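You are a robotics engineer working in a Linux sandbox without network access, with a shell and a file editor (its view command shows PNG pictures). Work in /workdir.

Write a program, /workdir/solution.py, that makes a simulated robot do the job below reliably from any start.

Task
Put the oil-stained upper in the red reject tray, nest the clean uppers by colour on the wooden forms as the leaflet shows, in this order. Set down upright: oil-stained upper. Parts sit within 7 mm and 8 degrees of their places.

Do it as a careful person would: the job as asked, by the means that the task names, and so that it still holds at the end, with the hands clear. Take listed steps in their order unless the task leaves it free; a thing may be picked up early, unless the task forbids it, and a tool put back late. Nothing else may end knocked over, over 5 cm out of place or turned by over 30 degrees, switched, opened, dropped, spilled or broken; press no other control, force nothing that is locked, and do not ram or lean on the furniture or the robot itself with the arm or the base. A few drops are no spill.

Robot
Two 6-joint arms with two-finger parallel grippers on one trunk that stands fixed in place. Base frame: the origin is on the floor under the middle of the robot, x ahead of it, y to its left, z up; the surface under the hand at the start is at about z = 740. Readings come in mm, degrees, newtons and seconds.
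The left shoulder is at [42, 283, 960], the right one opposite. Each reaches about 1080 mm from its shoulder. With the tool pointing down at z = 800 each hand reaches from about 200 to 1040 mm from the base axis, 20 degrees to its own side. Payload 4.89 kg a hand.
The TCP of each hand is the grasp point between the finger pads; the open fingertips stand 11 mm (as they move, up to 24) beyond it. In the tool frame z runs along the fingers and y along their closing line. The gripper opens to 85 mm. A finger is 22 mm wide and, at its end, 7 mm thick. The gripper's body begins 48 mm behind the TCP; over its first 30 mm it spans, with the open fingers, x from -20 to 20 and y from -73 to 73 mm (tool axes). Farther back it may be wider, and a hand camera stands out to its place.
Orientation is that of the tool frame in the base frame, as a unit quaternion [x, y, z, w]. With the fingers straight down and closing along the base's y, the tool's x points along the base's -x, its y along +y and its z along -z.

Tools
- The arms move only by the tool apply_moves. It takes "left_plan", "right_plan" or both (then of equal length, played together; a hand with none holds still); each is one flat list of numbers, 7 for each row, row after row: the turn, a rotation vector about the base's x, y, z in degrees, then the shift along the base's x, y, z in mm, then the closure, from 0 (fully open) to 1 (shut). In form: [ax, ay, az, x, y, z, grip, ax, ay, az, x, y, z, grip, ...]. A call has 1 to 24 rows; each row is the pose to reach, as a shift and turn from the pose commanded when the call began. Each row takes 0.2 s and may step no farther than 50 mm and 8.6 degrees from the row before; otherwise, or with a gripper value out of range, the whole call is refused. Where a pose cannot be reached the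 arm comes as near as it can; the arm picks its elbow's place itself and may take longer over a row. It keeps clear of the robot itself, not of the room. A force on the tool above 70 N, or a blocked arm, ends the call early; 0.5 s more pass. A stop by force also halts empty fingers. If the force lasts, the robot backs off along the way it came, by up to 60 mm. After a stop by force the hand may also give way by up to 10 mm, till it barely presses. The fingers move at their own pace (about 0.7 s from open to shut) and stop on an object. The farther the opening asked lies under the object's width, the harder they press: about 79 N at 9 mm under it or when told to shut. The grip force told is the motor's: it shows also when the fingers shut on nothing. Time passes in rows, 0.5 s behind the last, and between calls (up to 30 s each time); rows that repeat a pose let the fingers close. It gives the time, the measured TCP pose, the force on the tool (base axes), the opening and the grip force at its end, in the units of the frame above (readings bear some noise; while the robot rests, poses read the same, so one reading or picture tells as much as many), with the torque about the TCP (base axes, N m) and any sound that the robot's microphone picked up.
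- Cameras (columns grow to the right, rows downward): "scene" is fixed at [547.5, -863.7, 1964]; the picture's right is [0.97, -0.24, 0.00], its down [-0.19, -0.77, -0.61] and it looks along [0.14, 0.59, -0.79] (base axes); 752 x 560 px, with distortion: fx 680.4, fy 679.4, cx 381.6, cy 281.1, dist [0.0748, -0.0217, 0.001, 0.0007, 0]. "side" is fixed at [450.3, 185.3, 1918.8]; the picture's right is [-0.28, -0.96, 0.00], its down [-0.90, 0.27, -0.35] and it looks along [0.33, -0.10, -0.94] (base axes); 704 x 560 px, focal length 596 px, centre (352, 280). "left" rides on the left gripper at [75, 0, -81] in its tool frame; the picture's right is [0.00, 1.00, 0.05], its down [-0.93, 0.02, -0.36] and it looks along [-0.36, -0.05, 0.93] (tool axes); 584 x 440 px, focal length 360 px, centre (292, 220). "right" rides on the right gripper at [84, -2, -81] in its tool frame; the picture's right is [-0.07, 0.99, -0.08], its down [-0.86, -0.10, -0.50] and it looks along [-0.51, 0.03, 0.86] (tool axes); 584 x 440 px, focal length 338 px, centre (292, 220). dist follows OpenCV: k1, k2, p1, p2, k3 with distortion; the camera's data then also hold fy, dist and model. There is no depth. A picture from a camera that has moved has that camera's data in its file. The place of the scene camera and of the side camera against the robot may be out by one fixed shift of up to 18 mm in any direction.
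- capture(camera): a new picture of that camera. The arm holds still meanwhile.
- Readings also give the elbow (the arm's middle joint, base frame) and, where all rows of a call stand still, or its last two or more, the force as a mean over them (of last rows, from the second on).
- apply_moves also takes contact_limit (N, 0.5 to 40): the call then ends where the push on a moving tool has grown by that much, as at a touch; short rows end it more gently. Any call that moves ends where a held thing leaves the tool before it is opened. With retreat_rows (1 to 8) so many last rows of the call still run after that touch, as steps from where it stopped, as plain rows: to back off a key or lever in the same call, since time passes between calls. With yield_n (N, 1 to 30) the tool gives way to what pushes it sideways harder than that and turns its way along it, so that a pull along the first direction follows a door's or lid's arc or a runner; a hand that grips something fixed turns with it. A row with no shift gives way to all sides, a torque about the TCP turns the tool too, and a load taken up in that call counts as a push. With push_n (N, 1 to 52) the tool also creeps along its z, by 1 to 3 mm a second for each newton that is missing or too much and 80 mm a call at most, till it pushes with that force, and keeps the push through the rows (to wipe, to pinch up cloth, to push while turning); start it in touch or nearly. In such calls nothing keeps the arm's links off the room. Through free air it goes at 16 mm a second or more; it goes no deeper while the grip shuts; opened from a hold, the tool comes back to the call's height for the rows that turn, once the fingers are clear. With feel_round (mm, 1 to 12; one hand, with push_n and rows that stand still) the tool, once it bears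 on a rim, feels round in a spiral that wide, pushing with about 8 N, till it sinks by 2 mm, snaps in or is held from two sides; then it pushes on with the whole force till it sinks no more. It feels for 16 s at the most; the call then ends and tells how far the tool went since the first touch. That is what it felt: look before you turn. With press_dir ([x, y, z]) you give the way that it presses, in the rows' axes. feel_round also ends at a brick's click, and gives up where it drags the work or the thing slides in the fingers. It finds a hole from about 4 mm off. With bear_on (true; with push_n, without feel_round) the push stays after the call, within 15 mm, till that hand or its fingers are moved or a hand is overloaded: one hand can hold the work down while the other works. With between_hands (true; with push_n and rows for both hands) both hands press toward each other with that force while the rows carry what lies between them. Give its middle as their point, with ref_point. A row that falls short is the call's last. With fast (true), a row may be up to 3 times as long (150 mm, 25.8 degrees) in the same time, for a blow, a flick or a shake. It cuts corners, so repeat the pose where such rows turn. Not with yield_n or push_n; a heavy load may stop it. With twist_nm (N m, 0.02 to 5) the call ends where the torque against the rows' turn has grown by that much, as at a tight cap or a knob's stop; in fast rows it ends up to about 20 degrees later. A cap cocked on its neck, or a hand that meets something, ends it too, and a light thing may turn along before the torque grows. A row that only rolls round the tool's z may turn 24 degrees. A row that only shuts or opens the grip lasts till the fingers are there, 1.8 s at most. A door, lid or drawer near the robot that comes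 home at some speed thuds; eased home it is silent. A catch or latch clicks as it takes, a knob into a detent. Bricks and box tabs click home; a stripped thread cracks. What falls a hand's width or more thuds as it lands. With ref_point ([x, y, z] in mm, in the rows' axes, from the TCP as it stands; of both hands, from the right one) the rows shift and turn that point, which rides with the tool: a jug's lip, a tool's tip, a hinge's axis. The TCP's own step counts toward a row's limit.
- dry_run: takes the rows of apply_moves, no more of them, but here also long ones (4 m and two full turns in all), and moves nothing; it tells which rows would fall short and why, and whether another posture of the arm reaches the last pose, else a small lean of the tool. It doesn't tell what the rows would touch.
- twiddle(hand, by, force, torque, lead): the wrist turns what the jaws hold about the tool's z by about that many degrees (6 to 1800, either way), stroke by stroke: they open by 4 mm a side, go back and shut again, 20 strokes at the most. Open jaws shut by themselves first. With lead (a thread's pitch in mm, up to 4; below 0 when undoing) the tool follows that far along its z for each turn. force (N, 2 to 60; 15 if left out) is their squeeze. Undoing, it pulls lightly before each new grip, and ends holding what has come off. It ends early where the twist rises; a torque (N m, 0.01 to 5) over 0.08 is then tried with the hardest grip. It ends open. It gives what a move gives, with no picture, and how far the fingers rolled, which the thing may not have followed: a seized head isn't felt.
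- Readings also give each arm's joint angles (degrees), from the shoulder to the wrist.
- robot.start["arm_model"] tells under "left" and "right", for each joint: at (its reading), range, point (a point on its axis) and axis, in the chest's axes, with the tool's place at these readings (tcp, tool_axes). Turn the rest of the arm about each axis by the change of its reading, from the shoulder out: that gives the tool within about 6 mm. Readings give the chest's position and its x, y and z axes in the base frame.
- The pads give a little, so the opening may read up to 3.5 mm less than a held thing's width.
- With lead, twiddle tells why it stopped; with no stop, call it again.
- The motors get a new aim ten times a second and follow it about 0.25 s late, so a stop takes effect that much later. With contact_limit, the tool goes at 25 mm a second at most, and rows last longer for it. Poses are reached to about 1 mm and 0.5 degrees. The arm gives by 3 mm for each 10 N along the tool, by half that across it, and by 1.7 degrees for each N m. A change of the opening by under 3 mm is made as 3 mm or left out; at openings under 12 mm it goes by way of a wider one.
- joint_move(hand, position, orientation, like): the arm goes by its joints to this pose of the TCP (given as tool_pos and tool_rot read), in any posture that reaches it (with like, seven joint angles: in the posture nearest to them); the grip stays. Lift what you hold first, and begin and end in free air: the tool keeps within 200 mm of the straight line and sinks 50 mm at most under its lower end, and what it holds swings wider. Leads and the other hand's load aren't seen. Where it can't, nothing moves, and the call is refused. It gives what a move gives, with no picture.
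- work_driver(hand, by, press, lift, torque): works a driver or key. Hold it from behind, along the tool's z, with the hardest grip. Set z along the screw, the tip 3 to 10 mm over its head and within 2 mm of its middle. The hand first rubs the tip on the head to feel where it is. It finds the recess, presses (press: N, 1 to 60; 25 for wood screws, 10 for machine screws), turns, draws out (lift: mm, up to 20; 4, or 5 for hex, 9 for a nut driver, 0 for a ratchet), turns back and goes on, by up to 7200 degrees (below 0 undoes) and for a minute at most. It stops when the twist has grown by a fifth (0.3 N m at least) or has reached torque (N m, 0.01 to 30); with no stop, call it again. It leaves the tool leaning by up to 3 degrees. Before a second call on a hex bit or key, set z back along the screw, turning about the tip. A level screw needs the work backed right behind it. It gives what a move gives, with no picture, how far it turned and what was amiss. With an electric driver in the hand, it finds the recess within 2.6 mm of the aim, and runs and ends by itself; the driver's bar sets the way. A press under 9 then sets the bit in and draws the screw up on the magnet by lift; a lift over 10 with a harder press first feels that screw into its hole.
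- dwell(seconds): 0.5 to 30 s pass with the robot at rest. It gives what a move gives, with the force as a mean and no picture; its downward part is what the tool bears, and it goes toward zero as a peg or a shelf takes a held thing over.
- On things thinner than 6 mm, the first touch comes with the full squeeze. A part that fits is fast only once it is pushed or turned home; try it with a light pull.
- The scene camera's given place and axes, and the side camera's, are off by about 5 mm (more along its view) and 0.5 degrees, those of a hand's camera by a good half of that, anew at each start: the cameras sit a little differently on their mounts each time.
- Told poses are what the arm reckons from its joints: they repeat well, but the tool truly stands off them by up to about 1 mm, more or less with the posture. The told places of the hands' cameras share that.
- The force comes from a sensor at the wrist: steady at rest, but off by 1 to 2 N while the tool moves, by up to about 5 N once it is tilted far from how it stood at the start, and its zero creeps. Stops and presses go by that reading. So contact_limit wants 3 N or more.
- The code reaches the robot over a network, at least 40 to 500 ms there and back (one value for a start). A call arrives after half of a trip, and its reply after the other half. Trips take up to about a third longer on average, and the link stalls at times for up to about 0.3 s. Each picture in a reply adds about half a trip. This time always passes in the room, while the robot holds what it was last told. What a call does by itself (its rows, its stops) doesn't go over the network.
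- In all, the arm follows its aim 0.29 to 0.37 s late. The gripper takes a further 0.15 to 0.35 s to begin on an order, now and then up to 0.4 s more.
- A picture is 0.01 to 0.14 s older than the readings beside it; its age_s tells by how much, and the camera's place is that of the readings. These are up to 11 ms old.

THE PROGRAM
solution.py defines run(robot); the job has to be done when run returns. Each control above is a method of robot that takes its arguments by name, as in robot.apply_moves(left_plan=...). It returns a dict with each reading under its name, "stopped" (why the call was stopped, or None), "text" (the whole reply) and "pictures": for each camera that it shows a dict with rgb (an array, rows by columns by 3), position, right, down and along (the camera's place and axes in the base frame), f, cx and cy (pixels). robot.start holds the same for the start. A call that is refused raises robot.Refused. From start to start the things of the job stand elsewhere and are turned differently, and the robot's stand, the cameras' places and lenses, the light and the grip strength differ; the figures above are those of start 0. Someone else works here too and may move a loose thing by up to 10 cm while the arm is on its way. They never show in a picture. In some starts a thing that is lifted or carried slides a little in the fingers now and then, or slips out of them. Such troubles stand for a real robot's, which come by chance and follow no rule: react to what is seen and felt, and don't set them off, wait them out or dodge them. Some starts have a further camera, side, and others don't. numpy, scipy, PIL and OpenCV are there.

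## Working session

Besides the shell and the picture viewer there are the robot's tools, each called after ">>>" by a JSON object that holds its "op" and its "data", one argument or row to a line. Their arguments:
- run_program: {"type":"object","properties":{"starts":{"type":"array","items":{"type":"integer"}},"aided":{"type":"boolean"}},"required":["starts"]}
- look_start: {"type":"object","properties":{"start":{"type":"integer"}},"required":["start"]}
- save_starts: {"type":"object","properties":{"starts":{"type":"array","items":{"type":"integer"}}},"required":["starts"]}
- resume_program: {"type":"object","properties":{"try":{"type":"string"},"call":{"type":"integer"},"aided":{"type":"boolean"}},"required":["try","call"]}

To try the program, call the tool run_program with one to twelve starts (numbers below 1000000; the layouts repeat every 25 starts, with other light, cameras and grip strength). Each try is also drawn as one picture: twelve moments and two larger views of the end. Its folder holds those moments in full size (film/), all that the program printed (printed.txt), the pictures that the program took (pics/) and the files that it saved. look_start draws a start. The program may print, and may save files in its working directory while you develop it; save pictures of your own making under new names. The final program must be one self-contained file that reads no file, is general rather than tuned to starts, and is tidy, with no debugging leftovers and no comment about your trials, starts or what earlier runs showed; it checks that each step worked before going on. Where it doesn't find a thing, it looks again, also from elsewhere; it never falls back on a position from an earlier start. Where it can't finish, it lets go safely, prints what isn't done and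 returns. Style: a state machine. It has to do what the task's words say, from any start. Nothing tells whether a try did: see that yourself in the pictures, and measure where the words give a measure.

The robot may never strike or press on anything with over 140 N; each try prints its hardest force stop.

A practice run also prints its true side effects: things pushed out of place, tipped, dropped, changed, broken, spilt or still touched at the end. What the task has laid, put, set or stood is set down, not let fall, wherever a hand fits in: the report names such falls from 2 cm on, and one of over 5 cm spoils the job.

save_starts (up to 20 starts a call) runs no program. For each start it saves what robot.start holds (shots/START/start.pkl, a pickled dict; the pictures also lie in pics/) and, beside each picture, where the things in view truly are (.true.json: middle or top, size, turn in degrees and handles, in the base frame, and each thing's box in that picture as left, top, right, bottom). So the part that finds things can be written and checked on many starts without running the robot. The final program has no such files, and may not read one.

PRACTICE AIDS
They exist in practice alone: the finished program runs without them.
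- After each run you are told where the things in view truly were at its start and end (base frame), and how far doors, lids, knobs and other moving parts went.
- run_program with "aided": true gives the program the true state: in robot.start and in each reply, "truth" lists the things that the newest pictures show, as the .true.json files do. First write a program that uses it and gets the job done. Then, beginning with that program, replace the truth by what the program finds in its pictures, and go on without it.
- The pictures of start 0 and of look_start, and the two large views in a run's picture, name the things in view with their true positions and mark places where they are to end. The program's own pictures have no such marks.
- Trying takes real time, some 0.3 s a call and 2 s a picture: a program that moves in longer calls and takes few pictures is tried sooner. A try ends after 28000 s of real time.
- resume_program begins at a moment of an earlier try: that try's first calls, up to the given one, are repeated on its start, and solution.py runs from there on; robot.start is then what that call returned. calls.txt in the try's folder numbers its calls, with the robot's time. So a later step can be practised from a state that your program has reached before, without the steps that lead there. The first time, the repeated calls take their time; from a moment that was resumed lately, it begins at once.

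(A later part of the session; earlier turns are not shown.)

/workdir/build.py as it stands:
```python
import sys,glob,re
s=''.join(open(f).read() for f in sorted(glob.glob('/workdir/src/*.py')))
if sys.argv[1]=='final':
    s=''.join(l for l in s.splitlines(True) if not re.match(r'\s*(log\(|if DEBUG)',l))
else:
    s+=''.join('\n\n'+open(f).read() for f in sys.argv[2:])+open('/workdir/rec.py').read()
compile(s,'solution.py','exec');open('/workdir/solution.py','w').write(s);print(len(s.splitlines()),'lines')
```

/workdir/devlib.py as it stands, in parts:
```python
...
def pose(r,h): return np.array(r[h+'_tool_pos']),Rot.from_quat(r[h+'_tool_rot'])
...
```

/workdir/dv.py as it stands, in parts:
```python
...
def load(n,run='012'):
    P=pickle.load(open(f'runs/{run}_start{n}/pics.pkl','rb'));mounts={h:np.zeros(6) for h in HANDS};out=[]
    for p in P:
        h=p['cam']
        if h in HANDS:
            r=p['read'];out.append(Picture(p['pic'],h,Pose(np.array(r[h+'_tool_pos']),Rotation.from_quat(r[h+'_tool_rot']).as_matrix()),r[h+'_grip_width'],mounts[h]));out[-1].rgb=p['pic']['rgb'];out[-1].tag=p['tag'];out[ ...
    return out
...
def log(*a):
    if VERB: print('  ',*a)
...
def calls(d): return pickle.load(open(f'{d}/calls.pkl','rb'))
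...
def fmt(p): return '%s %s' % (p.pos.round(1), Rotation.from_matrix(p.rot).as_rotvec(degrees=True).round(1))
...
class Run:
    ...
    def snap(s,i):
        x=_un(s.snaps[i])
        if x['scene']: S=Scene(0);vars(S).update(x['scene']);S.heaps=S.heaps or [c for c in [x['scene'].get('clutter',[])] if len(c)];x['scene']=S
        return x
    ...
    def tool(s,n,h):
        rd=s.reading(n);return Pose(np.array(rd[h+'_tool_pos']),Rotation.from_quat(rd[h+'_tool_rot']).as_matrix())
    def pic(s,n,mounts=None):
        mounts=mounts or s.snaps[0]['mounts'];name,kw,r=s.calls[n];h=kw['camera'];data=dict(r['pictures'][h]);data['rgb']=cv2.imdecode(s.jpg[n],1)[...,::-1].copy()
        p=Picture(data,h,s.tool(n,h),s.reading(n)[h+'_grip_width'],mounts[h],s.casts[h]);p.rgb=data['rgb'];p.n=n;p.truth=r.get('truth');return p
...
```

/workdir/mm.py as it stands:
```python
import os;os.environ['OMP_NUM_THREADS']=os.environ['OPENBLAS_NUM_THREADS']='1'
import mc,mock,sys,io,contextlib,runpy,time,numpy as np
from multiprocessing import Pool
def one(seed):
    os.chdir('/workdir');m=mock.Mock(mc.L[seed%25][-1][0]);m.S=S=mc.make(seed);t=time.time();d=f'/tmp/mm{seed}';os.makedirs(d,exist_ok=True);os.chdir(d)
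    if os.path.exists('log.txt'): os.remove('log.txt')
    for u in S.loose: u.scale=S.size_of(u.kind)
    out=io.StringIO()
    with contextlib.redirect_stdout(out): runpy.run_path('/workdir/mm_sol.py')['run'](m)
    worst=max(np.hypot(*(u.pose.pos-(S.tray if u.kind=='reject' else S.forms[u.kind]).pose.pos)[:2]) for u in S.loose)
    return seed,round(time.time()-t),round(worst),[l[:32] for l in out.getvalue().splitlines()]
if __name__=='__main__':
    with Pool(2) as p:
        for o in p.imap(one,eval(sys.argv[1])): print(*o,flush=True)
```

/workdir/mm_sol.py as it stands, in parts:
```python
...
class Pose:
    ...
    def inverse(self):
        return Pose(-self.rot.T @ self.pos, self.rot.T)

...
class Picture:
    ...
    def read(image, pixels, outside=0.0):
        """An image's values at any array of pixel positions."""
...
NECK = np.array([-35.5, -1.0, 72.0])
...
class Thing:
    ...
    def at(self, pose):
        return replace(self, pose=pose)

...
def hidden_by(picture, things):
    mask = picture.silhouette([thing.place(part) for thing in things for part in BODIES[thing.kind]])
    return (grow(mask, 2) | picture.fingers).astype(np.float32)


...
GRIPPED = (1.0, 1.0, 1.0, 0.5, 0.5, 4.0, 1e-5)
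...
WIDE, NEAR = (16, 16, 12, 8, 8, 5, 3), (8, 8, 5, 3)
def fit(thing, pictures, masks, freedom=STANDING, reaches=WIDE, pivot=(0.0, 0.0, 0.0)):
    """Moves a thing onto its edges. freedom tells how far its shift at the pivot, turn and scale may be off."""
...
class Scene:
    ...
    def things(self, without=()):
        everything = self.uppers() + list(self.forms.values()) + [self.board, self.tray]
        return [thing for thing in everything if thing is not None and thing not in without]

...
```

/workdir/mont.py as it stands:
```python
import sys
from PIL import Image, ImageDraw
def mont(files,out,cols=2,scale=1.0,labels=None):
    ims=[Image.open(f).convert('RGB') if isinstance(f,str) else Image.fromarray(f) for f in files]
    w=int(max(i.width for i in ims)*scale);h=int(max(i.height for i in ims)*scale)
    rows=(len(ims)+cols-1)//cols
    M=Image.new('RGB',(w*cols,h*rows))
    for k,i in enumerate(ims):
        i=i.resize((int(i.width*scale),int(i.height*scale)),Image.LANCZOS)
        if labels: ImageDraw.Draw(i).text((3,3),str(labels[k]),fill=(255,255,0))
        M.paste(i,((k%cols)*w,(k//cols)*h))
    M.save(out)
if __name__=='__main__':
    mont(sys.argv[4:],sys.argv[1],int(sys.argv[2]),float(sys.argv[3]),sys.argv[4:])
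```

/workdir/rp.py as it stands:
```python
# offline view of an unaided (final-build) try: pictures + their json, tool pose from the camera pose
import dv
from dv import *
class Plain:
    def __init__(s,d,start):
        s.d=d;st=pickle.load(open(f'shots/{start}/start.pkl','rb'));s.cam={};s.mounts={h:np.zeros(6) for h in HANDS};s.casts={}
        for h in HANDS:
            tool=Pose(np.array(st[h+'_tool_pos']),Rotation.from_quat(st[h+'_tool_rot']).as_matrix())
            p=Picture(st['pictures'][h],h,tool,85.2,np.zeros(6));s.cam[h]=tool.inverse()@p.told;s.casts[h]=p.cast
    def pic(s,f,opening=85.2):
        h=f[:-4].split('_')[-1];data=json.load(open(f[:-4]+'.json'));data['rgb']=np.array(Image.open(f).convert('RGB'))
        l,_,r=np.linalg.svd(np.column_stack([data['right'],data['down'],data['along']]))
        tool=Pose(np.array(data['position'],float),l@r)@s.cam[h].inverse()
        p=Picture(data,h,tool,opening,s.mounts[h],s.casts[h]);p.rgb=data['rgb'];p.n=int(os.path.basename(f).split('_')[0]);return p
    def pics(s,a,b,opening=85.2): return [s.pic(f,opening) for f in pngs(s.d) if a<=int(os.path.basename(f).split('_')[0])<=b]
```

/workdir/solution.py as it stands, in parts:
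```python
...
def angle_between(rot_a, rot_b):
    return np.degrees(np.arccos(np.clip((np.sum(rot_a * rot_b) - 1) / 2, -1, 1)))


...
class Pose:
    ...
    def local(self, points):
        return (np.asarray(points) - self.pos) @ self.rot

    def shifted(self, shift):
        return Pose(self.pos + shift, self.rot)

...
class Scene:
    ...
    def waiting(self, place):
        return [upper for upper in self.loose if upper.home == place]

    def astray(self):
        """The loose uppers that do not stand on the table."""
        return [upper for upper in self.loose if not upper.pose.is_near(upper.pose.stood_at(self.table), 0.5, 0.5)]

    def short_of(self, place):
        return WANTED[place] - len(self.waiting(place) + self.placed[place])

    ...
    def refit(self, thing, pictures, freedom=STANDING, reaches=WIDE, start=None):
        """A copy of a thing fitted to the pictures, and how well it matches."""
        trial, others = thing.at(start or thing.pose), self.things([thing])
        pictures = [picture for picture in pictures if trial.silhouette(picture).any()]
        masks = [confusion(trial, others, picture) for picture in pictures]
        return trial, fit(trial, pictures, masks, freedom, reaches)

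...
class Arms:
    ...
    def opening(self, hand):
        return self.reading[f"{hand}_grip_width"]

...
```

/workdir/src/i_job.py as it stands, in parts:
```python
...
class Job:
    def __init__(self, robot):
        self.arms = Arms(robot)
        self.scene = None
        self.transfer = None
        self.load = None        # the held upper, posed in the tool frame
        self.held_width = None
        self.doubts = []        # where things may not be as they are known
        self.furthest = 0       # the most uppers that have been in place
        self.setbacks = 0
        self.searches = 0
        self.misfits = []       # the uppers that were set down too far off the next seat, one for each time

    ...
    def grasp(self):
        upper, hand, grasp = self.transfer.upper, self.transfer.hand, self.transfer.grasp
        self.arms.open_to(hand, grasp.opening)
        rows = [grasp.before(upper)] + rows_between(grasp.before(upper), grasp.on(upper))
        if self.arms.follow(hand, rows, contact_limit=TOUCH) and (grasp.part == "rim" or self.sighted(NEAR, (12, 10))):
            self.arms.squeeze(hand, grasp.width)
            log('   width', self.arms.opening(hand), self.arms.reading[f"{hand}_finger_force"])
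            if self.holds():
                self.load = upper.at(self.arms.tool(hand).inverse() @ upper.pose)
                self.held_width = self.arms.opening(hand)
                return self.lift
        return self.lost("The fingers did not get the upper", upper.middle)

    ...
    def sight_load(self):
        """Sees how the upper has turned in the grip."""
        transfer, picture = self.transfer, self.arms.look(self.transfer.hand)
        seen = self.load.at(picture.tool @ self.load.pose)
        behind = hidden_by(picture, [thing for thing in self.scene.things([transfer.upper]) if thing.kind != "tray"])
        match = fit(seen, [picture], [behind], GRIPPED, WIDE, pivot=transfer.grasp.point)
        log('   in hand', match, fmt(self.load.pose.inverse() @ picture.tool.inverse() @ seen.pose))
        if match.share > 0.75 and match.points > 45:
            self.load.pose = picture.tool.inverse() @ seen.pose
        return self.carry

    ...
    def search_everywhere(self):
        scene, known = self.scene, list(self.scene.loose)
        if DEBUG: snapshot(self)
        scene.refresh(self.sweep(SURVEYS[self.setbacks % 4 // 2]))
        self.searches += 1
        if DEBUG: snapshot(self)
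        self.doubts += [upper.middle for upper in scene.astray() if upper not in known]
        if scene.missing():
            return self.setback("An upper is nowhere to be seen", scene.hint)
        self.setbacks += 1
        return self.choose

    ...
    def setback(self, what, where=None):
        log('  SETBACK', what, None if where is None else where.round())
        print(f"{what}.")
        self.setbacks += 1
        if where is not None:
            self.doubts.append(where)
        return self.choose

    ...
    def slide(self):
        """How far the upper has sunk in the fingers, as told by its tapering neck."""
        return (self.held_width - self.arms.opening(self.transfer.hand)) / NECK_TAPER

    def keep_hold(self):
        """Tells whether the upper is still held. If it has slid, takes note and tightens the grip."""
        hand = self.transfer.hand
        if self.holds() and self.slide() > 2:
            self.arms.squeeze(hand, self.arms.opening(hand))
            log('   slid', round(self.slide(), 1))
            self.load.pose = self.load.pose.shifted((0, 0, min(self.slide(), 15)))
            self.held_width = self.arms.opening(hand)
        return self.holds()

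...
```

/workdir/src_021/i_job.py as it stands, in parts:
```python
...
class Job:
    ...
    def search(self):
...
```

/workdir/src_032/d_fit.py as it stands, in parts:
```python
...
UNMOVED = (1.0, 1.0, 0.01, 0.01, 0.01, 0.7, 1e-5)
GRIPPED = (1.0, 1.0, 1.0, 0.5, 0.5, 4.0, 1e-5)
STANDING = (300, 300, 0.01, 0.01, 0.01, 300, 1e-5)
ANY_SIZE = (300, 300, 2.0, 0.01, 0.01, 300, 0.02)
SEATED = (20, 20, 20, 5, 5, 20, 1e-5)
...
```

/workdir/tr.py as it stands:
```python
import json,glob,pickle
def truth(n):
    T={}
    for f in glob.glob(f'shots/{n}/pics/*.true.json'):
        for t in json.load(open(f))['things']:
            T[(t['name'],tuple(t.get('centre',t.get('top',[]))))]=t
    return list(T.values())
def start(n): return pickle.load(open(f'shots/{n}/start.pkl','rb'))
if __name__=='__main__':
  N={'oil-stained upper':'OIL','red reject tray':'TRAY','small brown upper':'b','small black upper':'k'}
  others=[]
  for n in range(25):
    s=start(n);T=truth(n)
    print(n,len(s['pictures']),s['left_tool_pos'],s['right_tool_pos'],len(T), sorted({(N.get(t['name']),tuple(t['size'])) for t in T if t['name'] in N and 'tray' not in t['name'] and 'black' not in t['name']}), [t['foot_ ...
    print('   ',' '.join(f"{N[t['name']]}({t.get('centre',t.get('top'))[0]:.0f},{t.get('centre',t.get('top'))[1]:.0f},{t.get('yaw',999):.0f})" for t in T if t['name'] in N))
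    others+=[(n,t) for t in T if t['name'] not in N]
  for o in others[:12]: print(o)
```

```bash
cd /workdir && cat > /tmp/b.py <<'E'
import sys;sys.path.insert(0,'/workdir')
from dv import *
import re
from multiprocessing import Pool
def one(d):
    L=open(d+'/log.txt').read().splitlines()
    if not any('sight_load' in l for l in L) or not os.path.exists(d+'/rec.pkl'):return []
    R=Run(d);out=[];part=None;sl=0
    for i,l in enumerate(L):
        if l.strip().startswith('plan'): part=l;sl=0
        if l.strip().startswith('slid'): sl+=float(l.split()[1])
        m=re.match(r'\s*[\d.]+ #(\d+) sight_load',l)
        if m:
            n=int(m[1])+1
            # only the last sighting before a snapshot of the carry
            nxt=[x for x in L[i+1:i+9] if re.match(r'\s*[\d.]+ #',x)]
            if len(nxt)<2 or 'set_down' not in nxt[1] and 'sight_tray' not in nxt[1]:continue
            k=[j for j,s in enumerate(R.snaps) if s['n']>=n and s['state']=='carry']
            if not k or R.calls[n][0]!='capture':continue
            x=R.snap(k[0]);p=R.pic(n,x['mounts']);load=x['load'];S=x['scene'];up=x['transfer']['upper']
            others=[t for t in S.things() if t.kind!='tray' and np.linalg.norm(t.pose.pos-up.pose.pos)>0.01]
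            seen=[y for y in L[i:i+12] if y.strip().startswith('seen')]
            out.append(dict(d=d,n=n,part=part,slid=sl,load=load,pic=p,mask=hidden_by(p,others),log=L[i+1],seen=seen[:1],place=x['transfer']['place']))
            p.colour=p.colour.astype(np.float16);del p.rgb
    return [o for j,o in enumerate(out) if o['slid'] or j%3==0 or float(re.search(r'share=([\d.]+)',o['log'])[1])<=.75]
D=sorted(glob.glob('runs/02[5-9]_*')+glob.glob('runs/03[01]_*'))
with Pool(8) as P:O=sum(P.map(one,[d for d in D if os.path.exists(d+'/log.txt')]),[])
print(len(O),sum(o['slid']>0 for o in O));pickle.dump(O,open('/tmp/inhand.pkl','wb'))
E
time python /tmp/b.py; nproc; cat > /tmp/c.py <<'E'
import sys;sys.path.insert(0,'/workdir')
from dv import *
import re
O=pickle.load(open('/tmp/inhand.pkl','rb'))
for o in O:
    sh=float(re.search(r'share=([\d.]+)',o['log'])[1])
    if not(o['slid'] or sh<=.75):continue
    p=o['pic'];p.colour=p.colour.astype(np.float32);load=o['load'];r=[]
    for fr in (GRIPPED,(3,3,3,1.5,1.5,4,1e-5)):
        s=load.at(p.tool@load.pose);m=fit(s,[p],[o['mask']],fr,WIDE,NECK);r.append('%.2f/%d %s'%(m.share,m.points,fmt(load.pose.inverse()@p.tool.inverse()@s.pose)))
    print(o['d'][5:],o['n'],load.kind,re.search(r'\(.*\)',o['part'])[0],'slid %.0f'%o['slid'],'|',' | '.join(r),'|| seen',o['place'],o['seen'] and o['seen'][0].split(')')[1])
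E
python /tmp/c.py
```

```text
135 18
2
030_start347 41 reject (0, 0, 'neck') slid 4 | 0.97/98 [-0.2 -0.   0.1] [ 0.1  0.1 -0.2] | 0.98/97 [-0.2 -0.1  0. ] [ 0.3  0.4 -0.5] || seen tray  [1.2 2.2 0.5] [ 0.4  0.  -0.8]
030_start350 182 black (-15, 0, 'neck') slid 11 | 0.96/46 [-0.9 -2.3  1.1] [ 0.3  0.  -4.7] | 0.96/46 [-0.3 -2.1  2.1] [-0.6 -0.2 -3.1] || seen black  [ 1.6 -1.   2. ] [ 1.  -1.8 -3.3]
030_start351 80 black (60, 14, 'neck') slid 0 | 0.75/63 [-1.6  0.5 -0.8] [ 0.1 -0.1 -0. ] | 0.75/65 [-2.   2.7 -0.5] [ 0.2 -0.4  0. ] || seen None  [-2.2 -0.8  0.1] [ 0.1 -0.3 -0.4]
030_start352 96 brown (0, 0, 'neck') slid 3 | 0.94/84 [0.5 0.1 0.3] [-0.1 -0.1  0. ] | 0.95/83 [0.7 0.1 0.4] [-0.2 -0.2  0.2] || seen None  [-0.8  0.3 -1. ] [-0.1  0.1  0.6]
030_start352 255 brown (-15, 0, 'neck') slid 4 | 0.97/65 [ 0.1 -0.1  0.1] [-0.1 -0.   0. ] | 0.97/65 [ 0.3 -0.2  0.3] [-0.2 -0.1  0.2] || seen brown  [ 0.3 -0.5  0.8] [ 0.1 -0.5 -0.3]
030_start356 125 black (-30, 0, 'neck') slid 7 | 0.98/57 [-0.4  0.1  0.5] [ 0.  -0.1 -0. ] | 0.98/58 [-0.4  0.1  0.6] [ 0.3 -0.1 -0.5] || seen black  [-2.5  1.3  1.4] [ 1.1 -0.6 -1.3]
030_start356 143 brown (-15, 0, 'neck') slid 7 | 0.94/63 [-0.1  0.  -0. ] [0.1 0.1 0. ] | 0.94/63 [-0.1 -0.  -0. ] [ 0.3  0.2 -0.4] || seen brown  [-0.7  0.1  2. ] [-0.2  0.  -0.3]
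030_start356 223 brown (-30, 0, 'neck') slid 3 | 0.97/71 [-0.1  0.3 -0.1] [0.2 0.1 0.1] | 0.97/70 [-0.5  0.4  0.1] [ 0.9  0.5 -0.9] || seen brown  [-0.7  0.4  1.2] [ 1.8 -0.4 -3.3]
030_start357 60 black (0, 0, 'neck') slid 7 | 0.96/49 [-0.2 -0.1  0.1] [-0.1  0.1  0.1] | 0.96/48 [-0.5 -0.1 -0.1] [-0.5  0.3  0.6] || seen black  [-0.6  1.8 -0.8] [0.6 0.2 1. ]
030_start357 193 brown (-45, 0, 'neck') slid 5 | 0.97/38 [-2.1 -0.  -0.3] [-0.2  0.4 -0.2] | 1.00/39 [-2.6 -0.2  0.3] [-0.6  0.3  0.4] || seen brown  [-3.7  0.2  1.2] [-0.5 -1.5 -0. ]
030_start358 123 black (0, 0, 'neck') slid 4 | 0.98/52 [0.1 0.  0.1] [ 0.1 -0.  -0.1] | 1.00/52 [0.4 0.1 0.2] [ 0.2 -0.2 -0.1] || seen black  [ 2.2 -1.5  1.8] [-0.4 -2.6 -2.1]
030_start359 98 black (-15, 0, 'neck') slid 8 | 0.95/61 [-0.1  0.   0.5] [ 0.1 -0.1 -0.1] | 0.95/62 [0.  0.1 0.7] [ 0.5 -0.2 -0.7] || seen black  [-1.1 -0.3  0.2] [ 0.3 -1.2 -2.6]
030_start359 116 brown (0, 0, 'neck') slid 3 | 0.96/53 [-0.1 -0.   0.3] [-0. -0. -0.] | 1.00/52 [ 0.3 -0.1  0.6] [ 0.1 -0.1 -0.2] || seen brown  [-0.8  1.8 -0.1] [ 1.   0.  -1.5]
030_start359 209 brown (0, 0, 'neck') slid 5 | 0.98/52 [0. 0. 0.] [ 0.  0. -0.] | 0.98/51 [0.1 0.2 0.2] [ 0.2 -0.1 -0. ] || seen brown  [ 1.2 -0.4  1. ] [-0.2 -1.   0.3]
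030_start360 54 reject (-45, 0, 'neck') slid 4 | 0.73/30 [ 2.9 -1.8 -0.3] [ 0.1 -0.4 -3.1] | 1.00/29 [ 4.8  0.3 -0.4] [ 0.1 -0.2 -0.1] || seen tray  [6.  0.3 0.9] [0.3 0.3 0.8]
031_start367 129 black (-70, 8, 'neck') slid 0 | 0.66/35 [-1.3 -0.8  0.1] [-0.   0.7 -0.2] | 0.78/32 [-1.8 -1.   1.2] [-0.1 -0.9  0.2] || seen None  [-1.9 -1.7 -1.2] [ 0.4 -0.7 -0. ]
031_start367 324 black (-70, 14, 'neck') slid 0 | 0.74/35 [-0.2  0.2  0.3] [ 0.  -0.3 -0.1] | 0.77/35 [-0.5  0.5  0.4] [ 0.1 -0.3  0.1] || seen None  [ 0.3  2.6 -0.9] [-0.1 -0.3  0.6]
031_start368 204 brown (0, 24, 'tab faces') slid 0 | 0.74/97 [ 1.5 -0.   0.1] [ 0.1 -0.3 -1. ] | 0.76/96 [1.7 0.6 0.3] [ 0.7 -0.4 -2.1] || seen None  [-4.  -4.3 11.6] [-1.1  2.2 -3.6]
031_start368 236 brown (0, 24, 'tab faces') slid 0 | 0.73/97 [0.8 0.7 0.8] [ 0.2 -0.3 -0.3] | 0.71/98 [1.  1.5 1.8] [ 1.  -0.2 -2. ] || seen None  [-2.3  1.7 12.4] [ 0.9  2.3 -1.2]
031_start368 268 brown (0, 24, 'tab faces') slid 0 | 0.73/96 [1.2 0.5 0.3] [ 0.2 -0.3 -0.9] | 0.77/97 [1.5 1.2 0.7] [ 0.8 -0.5 -1.9] || seen None  [-1.6  1.2 12.3] [ 0.9  2.2 -1.3]
031_start368 300 brown (0, 24, 'tab faces') slid 0 | 0.75/75 [1.  0.1 0.4] [ 0.3 -0.3 -1.5] | 0.74/93 [1.3 1.1 0.3] [ 0.4 -0.6 -3.6] || seen None  [-2.3 -3.  12.4] [-0.4  2.5 -4.4]
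031_start368 332 brown (0, 24, 'tab faces') slid 0 | 0.72/96 [ 1.6 -0.2  0.5] [ 0.1 -0.4 -1.2] | 0.72/98 [1.9 0.3 1.1] [ 0.7 -0.5 -2.1] || seen None  [-2.2  1.1 12.5] [ 1.1  2.3 -2.1]
031_start368 396 brown (0, 24, 'tab faces') slid 0 | 0.72/97 [1.6 0.3 0.8] [ 0.2 -0.6 -0.9] | 0.72/99 [1.8 1.4 1.7] [ 1.1 -0.7 -2.6] || seen None  [-2.2  1.6 12.3] [ 1.3  2.4 -2.2]
031_start368 460 brown (0, 24, 'tab faces') slid 0 | 0.74/96 [ 1.2 -0.2  0.6] [ 0.1 -0.3 -0.9] | 0.72/98 [1.4 0.6 1.5] [ 0.8 -0.2 -2.3] || seen None  [-1.5  0.6 12.6] [ 1.1  2.3 -2. ]
031_start368 524 brown (0, 24, 'tab faces') slid 0 | 0.73/97 [0.1 0.3 0.4] [ 0.2 -0.2 -1. ] | 0.74/99 [0.3 1.1 1.1] [ 0.8 -0.2 -2.1] || seen None  [-3.6  0.9 12.6] [ 1.3  2.4 -2. ]
031_start368 557 brown (0, 24, 'tab faces') slid 0 | 0.75/97 [1.2 0.4 0.3] [ 0.2 -0.3 -1.2] | 0.77/97 [1.5 1.  0.8] [ 0.7 -0.4 -2.1] || seen None  [-2.6 -2.2 12.6] [-0.8  2.3 -3.4]
031_start368 589 brown (0, 24, 'tab faces') slid 0 | 0.74/97 [0.6 0.4 0.2] [ 0.2 -0.4 -1.2] | 0.69/99 [0.8 1.5 1. ] [ 1.  -0.5 -2.6] || seen None  [-2.8  1.5 12.6] [ 1.1  2.3 -1.9]
031_start369 73 reject (-95, 14, 'neck') slid 0 | 0.68/37 [ 0.1 -0.4 -0.2] [-0.5 -1.1 -0.5] | 0.84/38 [-2.6  1.7 -1.8] [-0.3  0.   0.3] || seen None  [-0.3  3.4  0.9] [-0.9  0.7  2.7]
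031_start369 165 black (-80, 14, 'neck') slid 0 | 0.62/26 [ 1.8 -2.   0.2] [-0.6 -2.  -1.1] | 0.86/29 [-1.7 -0.7 -1.5] [-0.2 -0.9 -0.5] || seen None  [-0.8  1.2 -0.6] [-0.5 -0.3  0.6]
031_start369 315 brown (-180, 7, 'rim') slid 0 | 0.68/56 [ 6.9 -5.3  5.2] [-0.6 -5.  -2.8] | 0.79/56 [ 5.6 -5.3  5. ] [-0.  -2.3 -0.8] || seen None  [-5.   7.5  3.2] [11.9  3.  -9.7]
031_start371 505 brown (-95, 8, 'neck') slid 0 | 0.58/31 [1.3 0.5 0.6] [ 0.  -1.3  0.4] | 0.67/30 [-0.9  0.2 -0.3] [ 0.  -0.6  0.3] || seen None  [-1.2 -0.8 -1.2] [ 0.8 -1.4  0.2]
031_start371 532 brown (-70, 14, 'neck') slid 0 | 0.71/35 [1.1 1.  0.6] [ 0.1 -1.6  0.5] | 0.74/34 [-0.1  1.9  0.7] [ 0.5 -1.4  0.3] || seen None  [-1.9 -0.3  0.4] [ 0.   0.3 -1.7]
031_start372 99 black (0, 0, 'neck') slid 4 | 0.96/47 [-0.   0.1  0.3] [ 0.  -0.   0.1] | 0.98/48 [0.4 0.2 0.7] [ 0.1 -0.2  0.3] || seen black  [-1.2  1.1 -2.2] [ 0.6  0.5 -0.3]
031_start372 141 brown (-95, 2, 'neck') slid 0 | 0.69/32 [-2.5 -0.6 -2.1] [-0.2  1.8  0.3] | 0.84/25 [-3.7 -0.  -1.8] [ 0.1  0.  -0.2] || seen None  [-3.3  3.8  2.1] [-5.5 -1.3 -1.2]
031_start372 174 brown (50, 14, 'neck') slid 0 | 0.71/84 [-0.1  1.1 -0.3] [ 0.2 -0.7 -0.1] | 0.71/84 [-0.4  2.2 -0.6] [-0.2 -0.9 -0.5] || seen None  [-2.4  0.6 -0.1] [ 0.2  0.4 -0.8]
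031_start372 338 brown (-55, 0, 'neck') slid 4 | 1.00/47 [-0.5  0.1  0.2] [ 0.1  0.1 -0.8] | 0.98/49 [-1.4 -0.1  1.6] [-0.1  0.3 -0.1] || seen None  [-3.7 -0.3 -0.1] [-0.5 -0.2 -0.1]
031_start372 501 black (-70, 8, 'neck') slid 4 | 0.89/28 [-0.6  2.6 -1.6] [ 0.  -0.   0.9] | 0.81/26 [-1.4  2.5 -2.3] [-0.1  0.  -0.2] || seen None  [-1.2  3.3 -0.2] [-0.1 -0.5  1. ]
031_start373 63 reject (-50, 2, 'neck') slid 5 | 1.00/44 [-2.9  4.9 -0.3] [0.6 0.6 1.7] | 0.98/43 [-4.1  5.3  0.1] [0.8 0.7 1. ] || seen None  [-3.7  8.1  1.3] [0.4 0.7 3.5]
031_start374 160 reject (-80, 8, 'neck') slid 0 | 0.57/35 [-1.7 -0.6 -1. ] [-0.3  1.1 -0.5] | 0.87/39 [-1.7 -0.7 -0.9] [ 0.  -0.4  0.3] || seen None  [-1.7 -0.4 -0.1] [0.1 0.1 2.6]
031_start374 224 black (50, 14, 'neck') slid 0 | 0.56/57 [-1.9  0.2  0.2] [-0.1  0.5  0.2] | 0.76/58 [-1.9  1.9  1.3] [-0.3  0.2  0.2] || seen None  [-0.4  0.9  0.1] [-0.7 -0.9 -0.7]
031_start374 285 brown (146, 7, 'rim') slid 0 | 0.00/36 [-2.6 -0.2 -1.3] [ 0.   1.9 -0.6] | 0.95/20 [ 2.8 11.6  9.8] [ 1.4 -3.5  2. ] || seen None  [ 5.2 -2.7 -2.9] [-0.2  1.3  1.2]
031_start374 318 brown (50, 8, 'neck') slid 0 | 0.70/82 [-1.6 -0.3  0.5] [-0.  -0.1 -0. ] | 0.75/81 [-2.3 -2.4  0.7] [-0.1  0.  -0.1] || seen None  [-2.7 -2.  -0.3] [-0.2  0.1  0.1]
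031_start374 441 brown (50, 14, 'neck') slid 0 | 0.76/94 [-0.5 -1.7  1.3] [-0.2  0.1 -0.3] | 0.82/96 [-0.3 -1.8  2.1] [ 0.4 -0.2 -1.3] || seen None  [-1.1 -2.5 -0.1] [-0.5  0.1  0.4]
031_start374 699 brown (-110, 8, 'neck') slid 0 | 0.52/44 [ 2.  -0.4  0.4] [-0.5 -1.8 -0.1] | 0.52/44 [-0.9 -2.3 -1. ] [-0.7 -1.7  0.1] || seen None  [21.4 -6.5 14.9] [ 18.4 -17.4 -11.2]
031_start374 749 brown (-80, 14, 'neck') slid 0 | 0.63/38 [3.1 3.1 1. ] [ 1.2 -3.5  1.9] | 0.81/37 [ 0.9  2.  -0.2] [ 0.9 -3.3  1.6] || seen None  [-2.7 -0.6  0.2] [-0.1  0.2  3.2]
031_start375 321 black (-70, 14, 'neck') slid 0 | 0.78/41 [0.8 0.  0.9] [ 0.2 -1.5 -0.5] | 0.82/40 [0.3 0.5 0.9] [ 0.3 -2.5 -0.6] || seen None  [-1.6  0.6 -0.5] [-0.1 -0.3 -0.3]
real	0m5.729s
user	0m8.468s
sys	0m2.033s
```

```bash
cd /workdir && cp -r src src_034 && cp solution.py final_034.py && cat ed.py && python - <<'E'
def sub(f,a,b):
    s=open(f).read();assert s.count(a)==1,(f,a,s.count(a));open(f,'w').write(s.replace(a,b))
sub('src/d_fit.py','GRIPPED = (1.0, 1.0, 1.0, 0.5, 0.5, 4.0, 1e-5)\n','GRIPPED = (1.0, 1.0, 1.0, 0.5, 0.5, 4.0, 1e-5)\nSLID = (4.0, 4.0, 4.0, 1.0, 1.0, 4.0, 1e-5)\n')
J='src/i_job.py'
sub(J,'''        self.held_width = None
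''','''        self.held_width = None
        self.has_slid = False
''')
sub(J,'''                self.held_width = self.arms.opening(hand)
                return self.lift''','''                self.held_width, self.has_slid = self.arms.opening(hand), False
                return self.lift''')
sub(J,'''        """Sees how the upper has turned in the grip."""''','''        """Sees how the upper has turned or slid in the grip."""''')
sub(J,'''        match = fit(seen, [picture], [behind], GRIPPED, WIDE, pivot=transfer.grasp.point)
''','''        freedom, least_points = (SLID, 25) if self.has_slid else (GRIPPED, 45)
        match = fit(seen, [picture], [behind], freedom, WIDE, pivot=transfer.grasp.point)
''')
sub(J,'match.share > 0.75 and match.points > 45:','match.share > 0.75 and match.points > least_points:')
sub(J,'''min(self.slide(), 15)))
            self.held_width = self.arms.opening(hand)''','''min(self.slide(), 15)))
            self.held_width, self.has_slid = self.arms.opening(hand), True''')
sub(J,'''        self.doubts += [upper.middle for upper in scene.astray() if upper not in known]
''','''        self.doubts += [upper.middle for upper in scene.astray() if upper not in known]
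        if scene.short_of("brown") < 0 < scene.short_of("tray"):
            self.doubts += [upper.middle for upper in scene.waiting("brown")]
            return self.setback("No stain is seen on any upper")
''')
E
diff -r src src_034; cat > /tmp/a.py <<'E'
import sys;sys.path.insert(0,'/workdir')
from rp import *
R=Plain('runs/034_start2011',2011)
_,M=pickle.load(open('/tmp/s2011.pkl','rb'));R.mounts=M
S=pickle.load(open('/tmp/s2011b.pkl','rb'))
u=S.loose[0]
u,m=S.refit(u,R.pics(315,321),STANDING);S.loose=[u]
p0=R.pics(323,323,75)[0];p1=R.pics(326,326,50)[0];p2=R.pics(329,329,42)[0]
load=p0.tool.inverse()@u.pose
for sh in (3,6,10,15):
    s=u.at(p2.tool@load.shifted((0,0,sh)));m=fit(s,[p2],[hidden_by(p2,[])],SLID,WIDE,NECK)
    print(sh,m,fmt(load.inverse()@p2.tool.inverse()@s.pose))
# robustness: start the fit from wrong poses on recorded in-hand pictures
O=pickle.load(open('/tmp/inhand.pkl','rb'));rng=np.random.default_rng(0);res=[]
for o in O:
    if '030' not in o['d'] or 'neck' not in o['part']:continue
    p=o['pic'];p.colour=p.colour.astype(np.float32);load=o['load']
    for k in range(3):
        d=np.array([rng.uniform(-12,12),0,rng.uniform(-7,7)])
        s=load.at(p.tool@load.pose.shifted(d));m=fit(s,[p],[o['mask']],SLID,WIDE,NECK)
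        res.append((m.share,m.points,np.linalg.norm(d),np.linalg.norm(p.tool.local(s.middle)-load.middle),angle_between(s.pose.rot,(p.tool@load.pose).rot)))
res=np.array(res);ok=(res[:,0]>.75)&(res[:,1]>25)
print(len(res),ok.mean(),'error after',np.percentile(res[ok,3],[50,90,99,100]),'turn',np.percentile(res[ok,4],[50,90,99,100]),'before',np.percentile(res[ok,2],[50,90]),'worse',(res[ok,3]>res[ok,2]+1).sum())
E
python /tmp/a.py
```

```text
def sub(f,a,b):
    f='/workdir/src/'+f;s=open(f).read();assert s.count(a)==1,(f,a,s.count(a));open(f,'w').write(s.replace(a,b))
def between(f,a,b,new):
    f='/workdir/src/'+f;s=open(f).read();assert s.count(a)==1,(f,a,s.count(a));i=s.index(a);j=len(s) if b is None else s.index(b,i+1);open(f,'w').write(s[:i]+new+s[j:])
diff -r src/d_fit.py src_034/d_fit.py
105d104
< SLID = (4.0, 4.0, 4.0, 1.0, 1.0, 4.0, 1e-5)
diff -r src/i_job.py src_034/i_job.py
26d25
<         self.has_slid = False
104c103
<                 self.held_width, self.has_slid = self.arms.opening(hand), False
---
>                 self.held_width = self.arms.opening(hand)
123c122
<         """Sees how the upper has turned or slid in the grip."""
---
>         """Sees how the upper has turned in the grip."""
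127,128c126
<         freedom, least_points = (SLID, 25) if self.has_slid else (GRIPPED, 45)
<         match = fit(seen, [picture], [behind], freedom, WIDE, pivot=transfer.grasp.point)
---
>         match = fit(seen, [picture], [behind], GRIPPED, WIDE, pivot=transfer.grasp.point)
130c128
<         if match.share > 0.75 and match.points > least_points:
---
>         if match.share > 0.75 and match.points > 45:
220,222d217
<         if scene.short_of("brown") < 0 < scene.short_of("tray"):
<             self.doubts += [upper.middle for upper in scene.waiting("brown")]
<             return self.setback("No stain is seen on any upper")
315c310
<             self.held_width, self.has_slid = self.arms.opening(hand), True
---
>             self.held_width = self.arms.opening(hand)
3 Match(share=0.9411764705882353, points=85) [-12.9  -4.  -16.5] [-0.2  1.9 -3.7]
6 Match(share=0.9302325581395349, points=86) [-12.9  -4.1 -16.7] [-0.1  1.8 -3.7]
10 Match(share=0.9302325581395349, points=86) [-12.8  -4.1 -16.9] [-0.1  1.6 -3.6]
15 Match(share=0.9425287356321839, points=87) [-12.9  -4.1 -17.2] [-0.1  1.5 -3.6]
168 0.9702380952380952 error after [0.9  2.91 7.72 8.12] turn [0.6  1.03 2.14 2.75] before [ 7.58 11.49] worse 3
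```

```bash
cd /workdir && python build.py dev && cp solution.py mm_sol.py && python build.py final && python lint.py; time python mm.py "[2017,2018]"
```

```text
2010 lines
1928 lines
UNDEFINED error 1608
UNUSED local template_scores score 632
UNUSED local template_scores score 636
UNUSED arg straight_ways hand
2017 57 13 ['No stain is seen on any upper.', 'Done: the oil-stained upper stan']
2018 22 13 ['Done: the oil-stained upper stan']
real	0m58.101s
user	1m19.801s
sys	0m0.288s
```

```bash
cd /workdir && python build.py dev
```

```text
2010 lines
```

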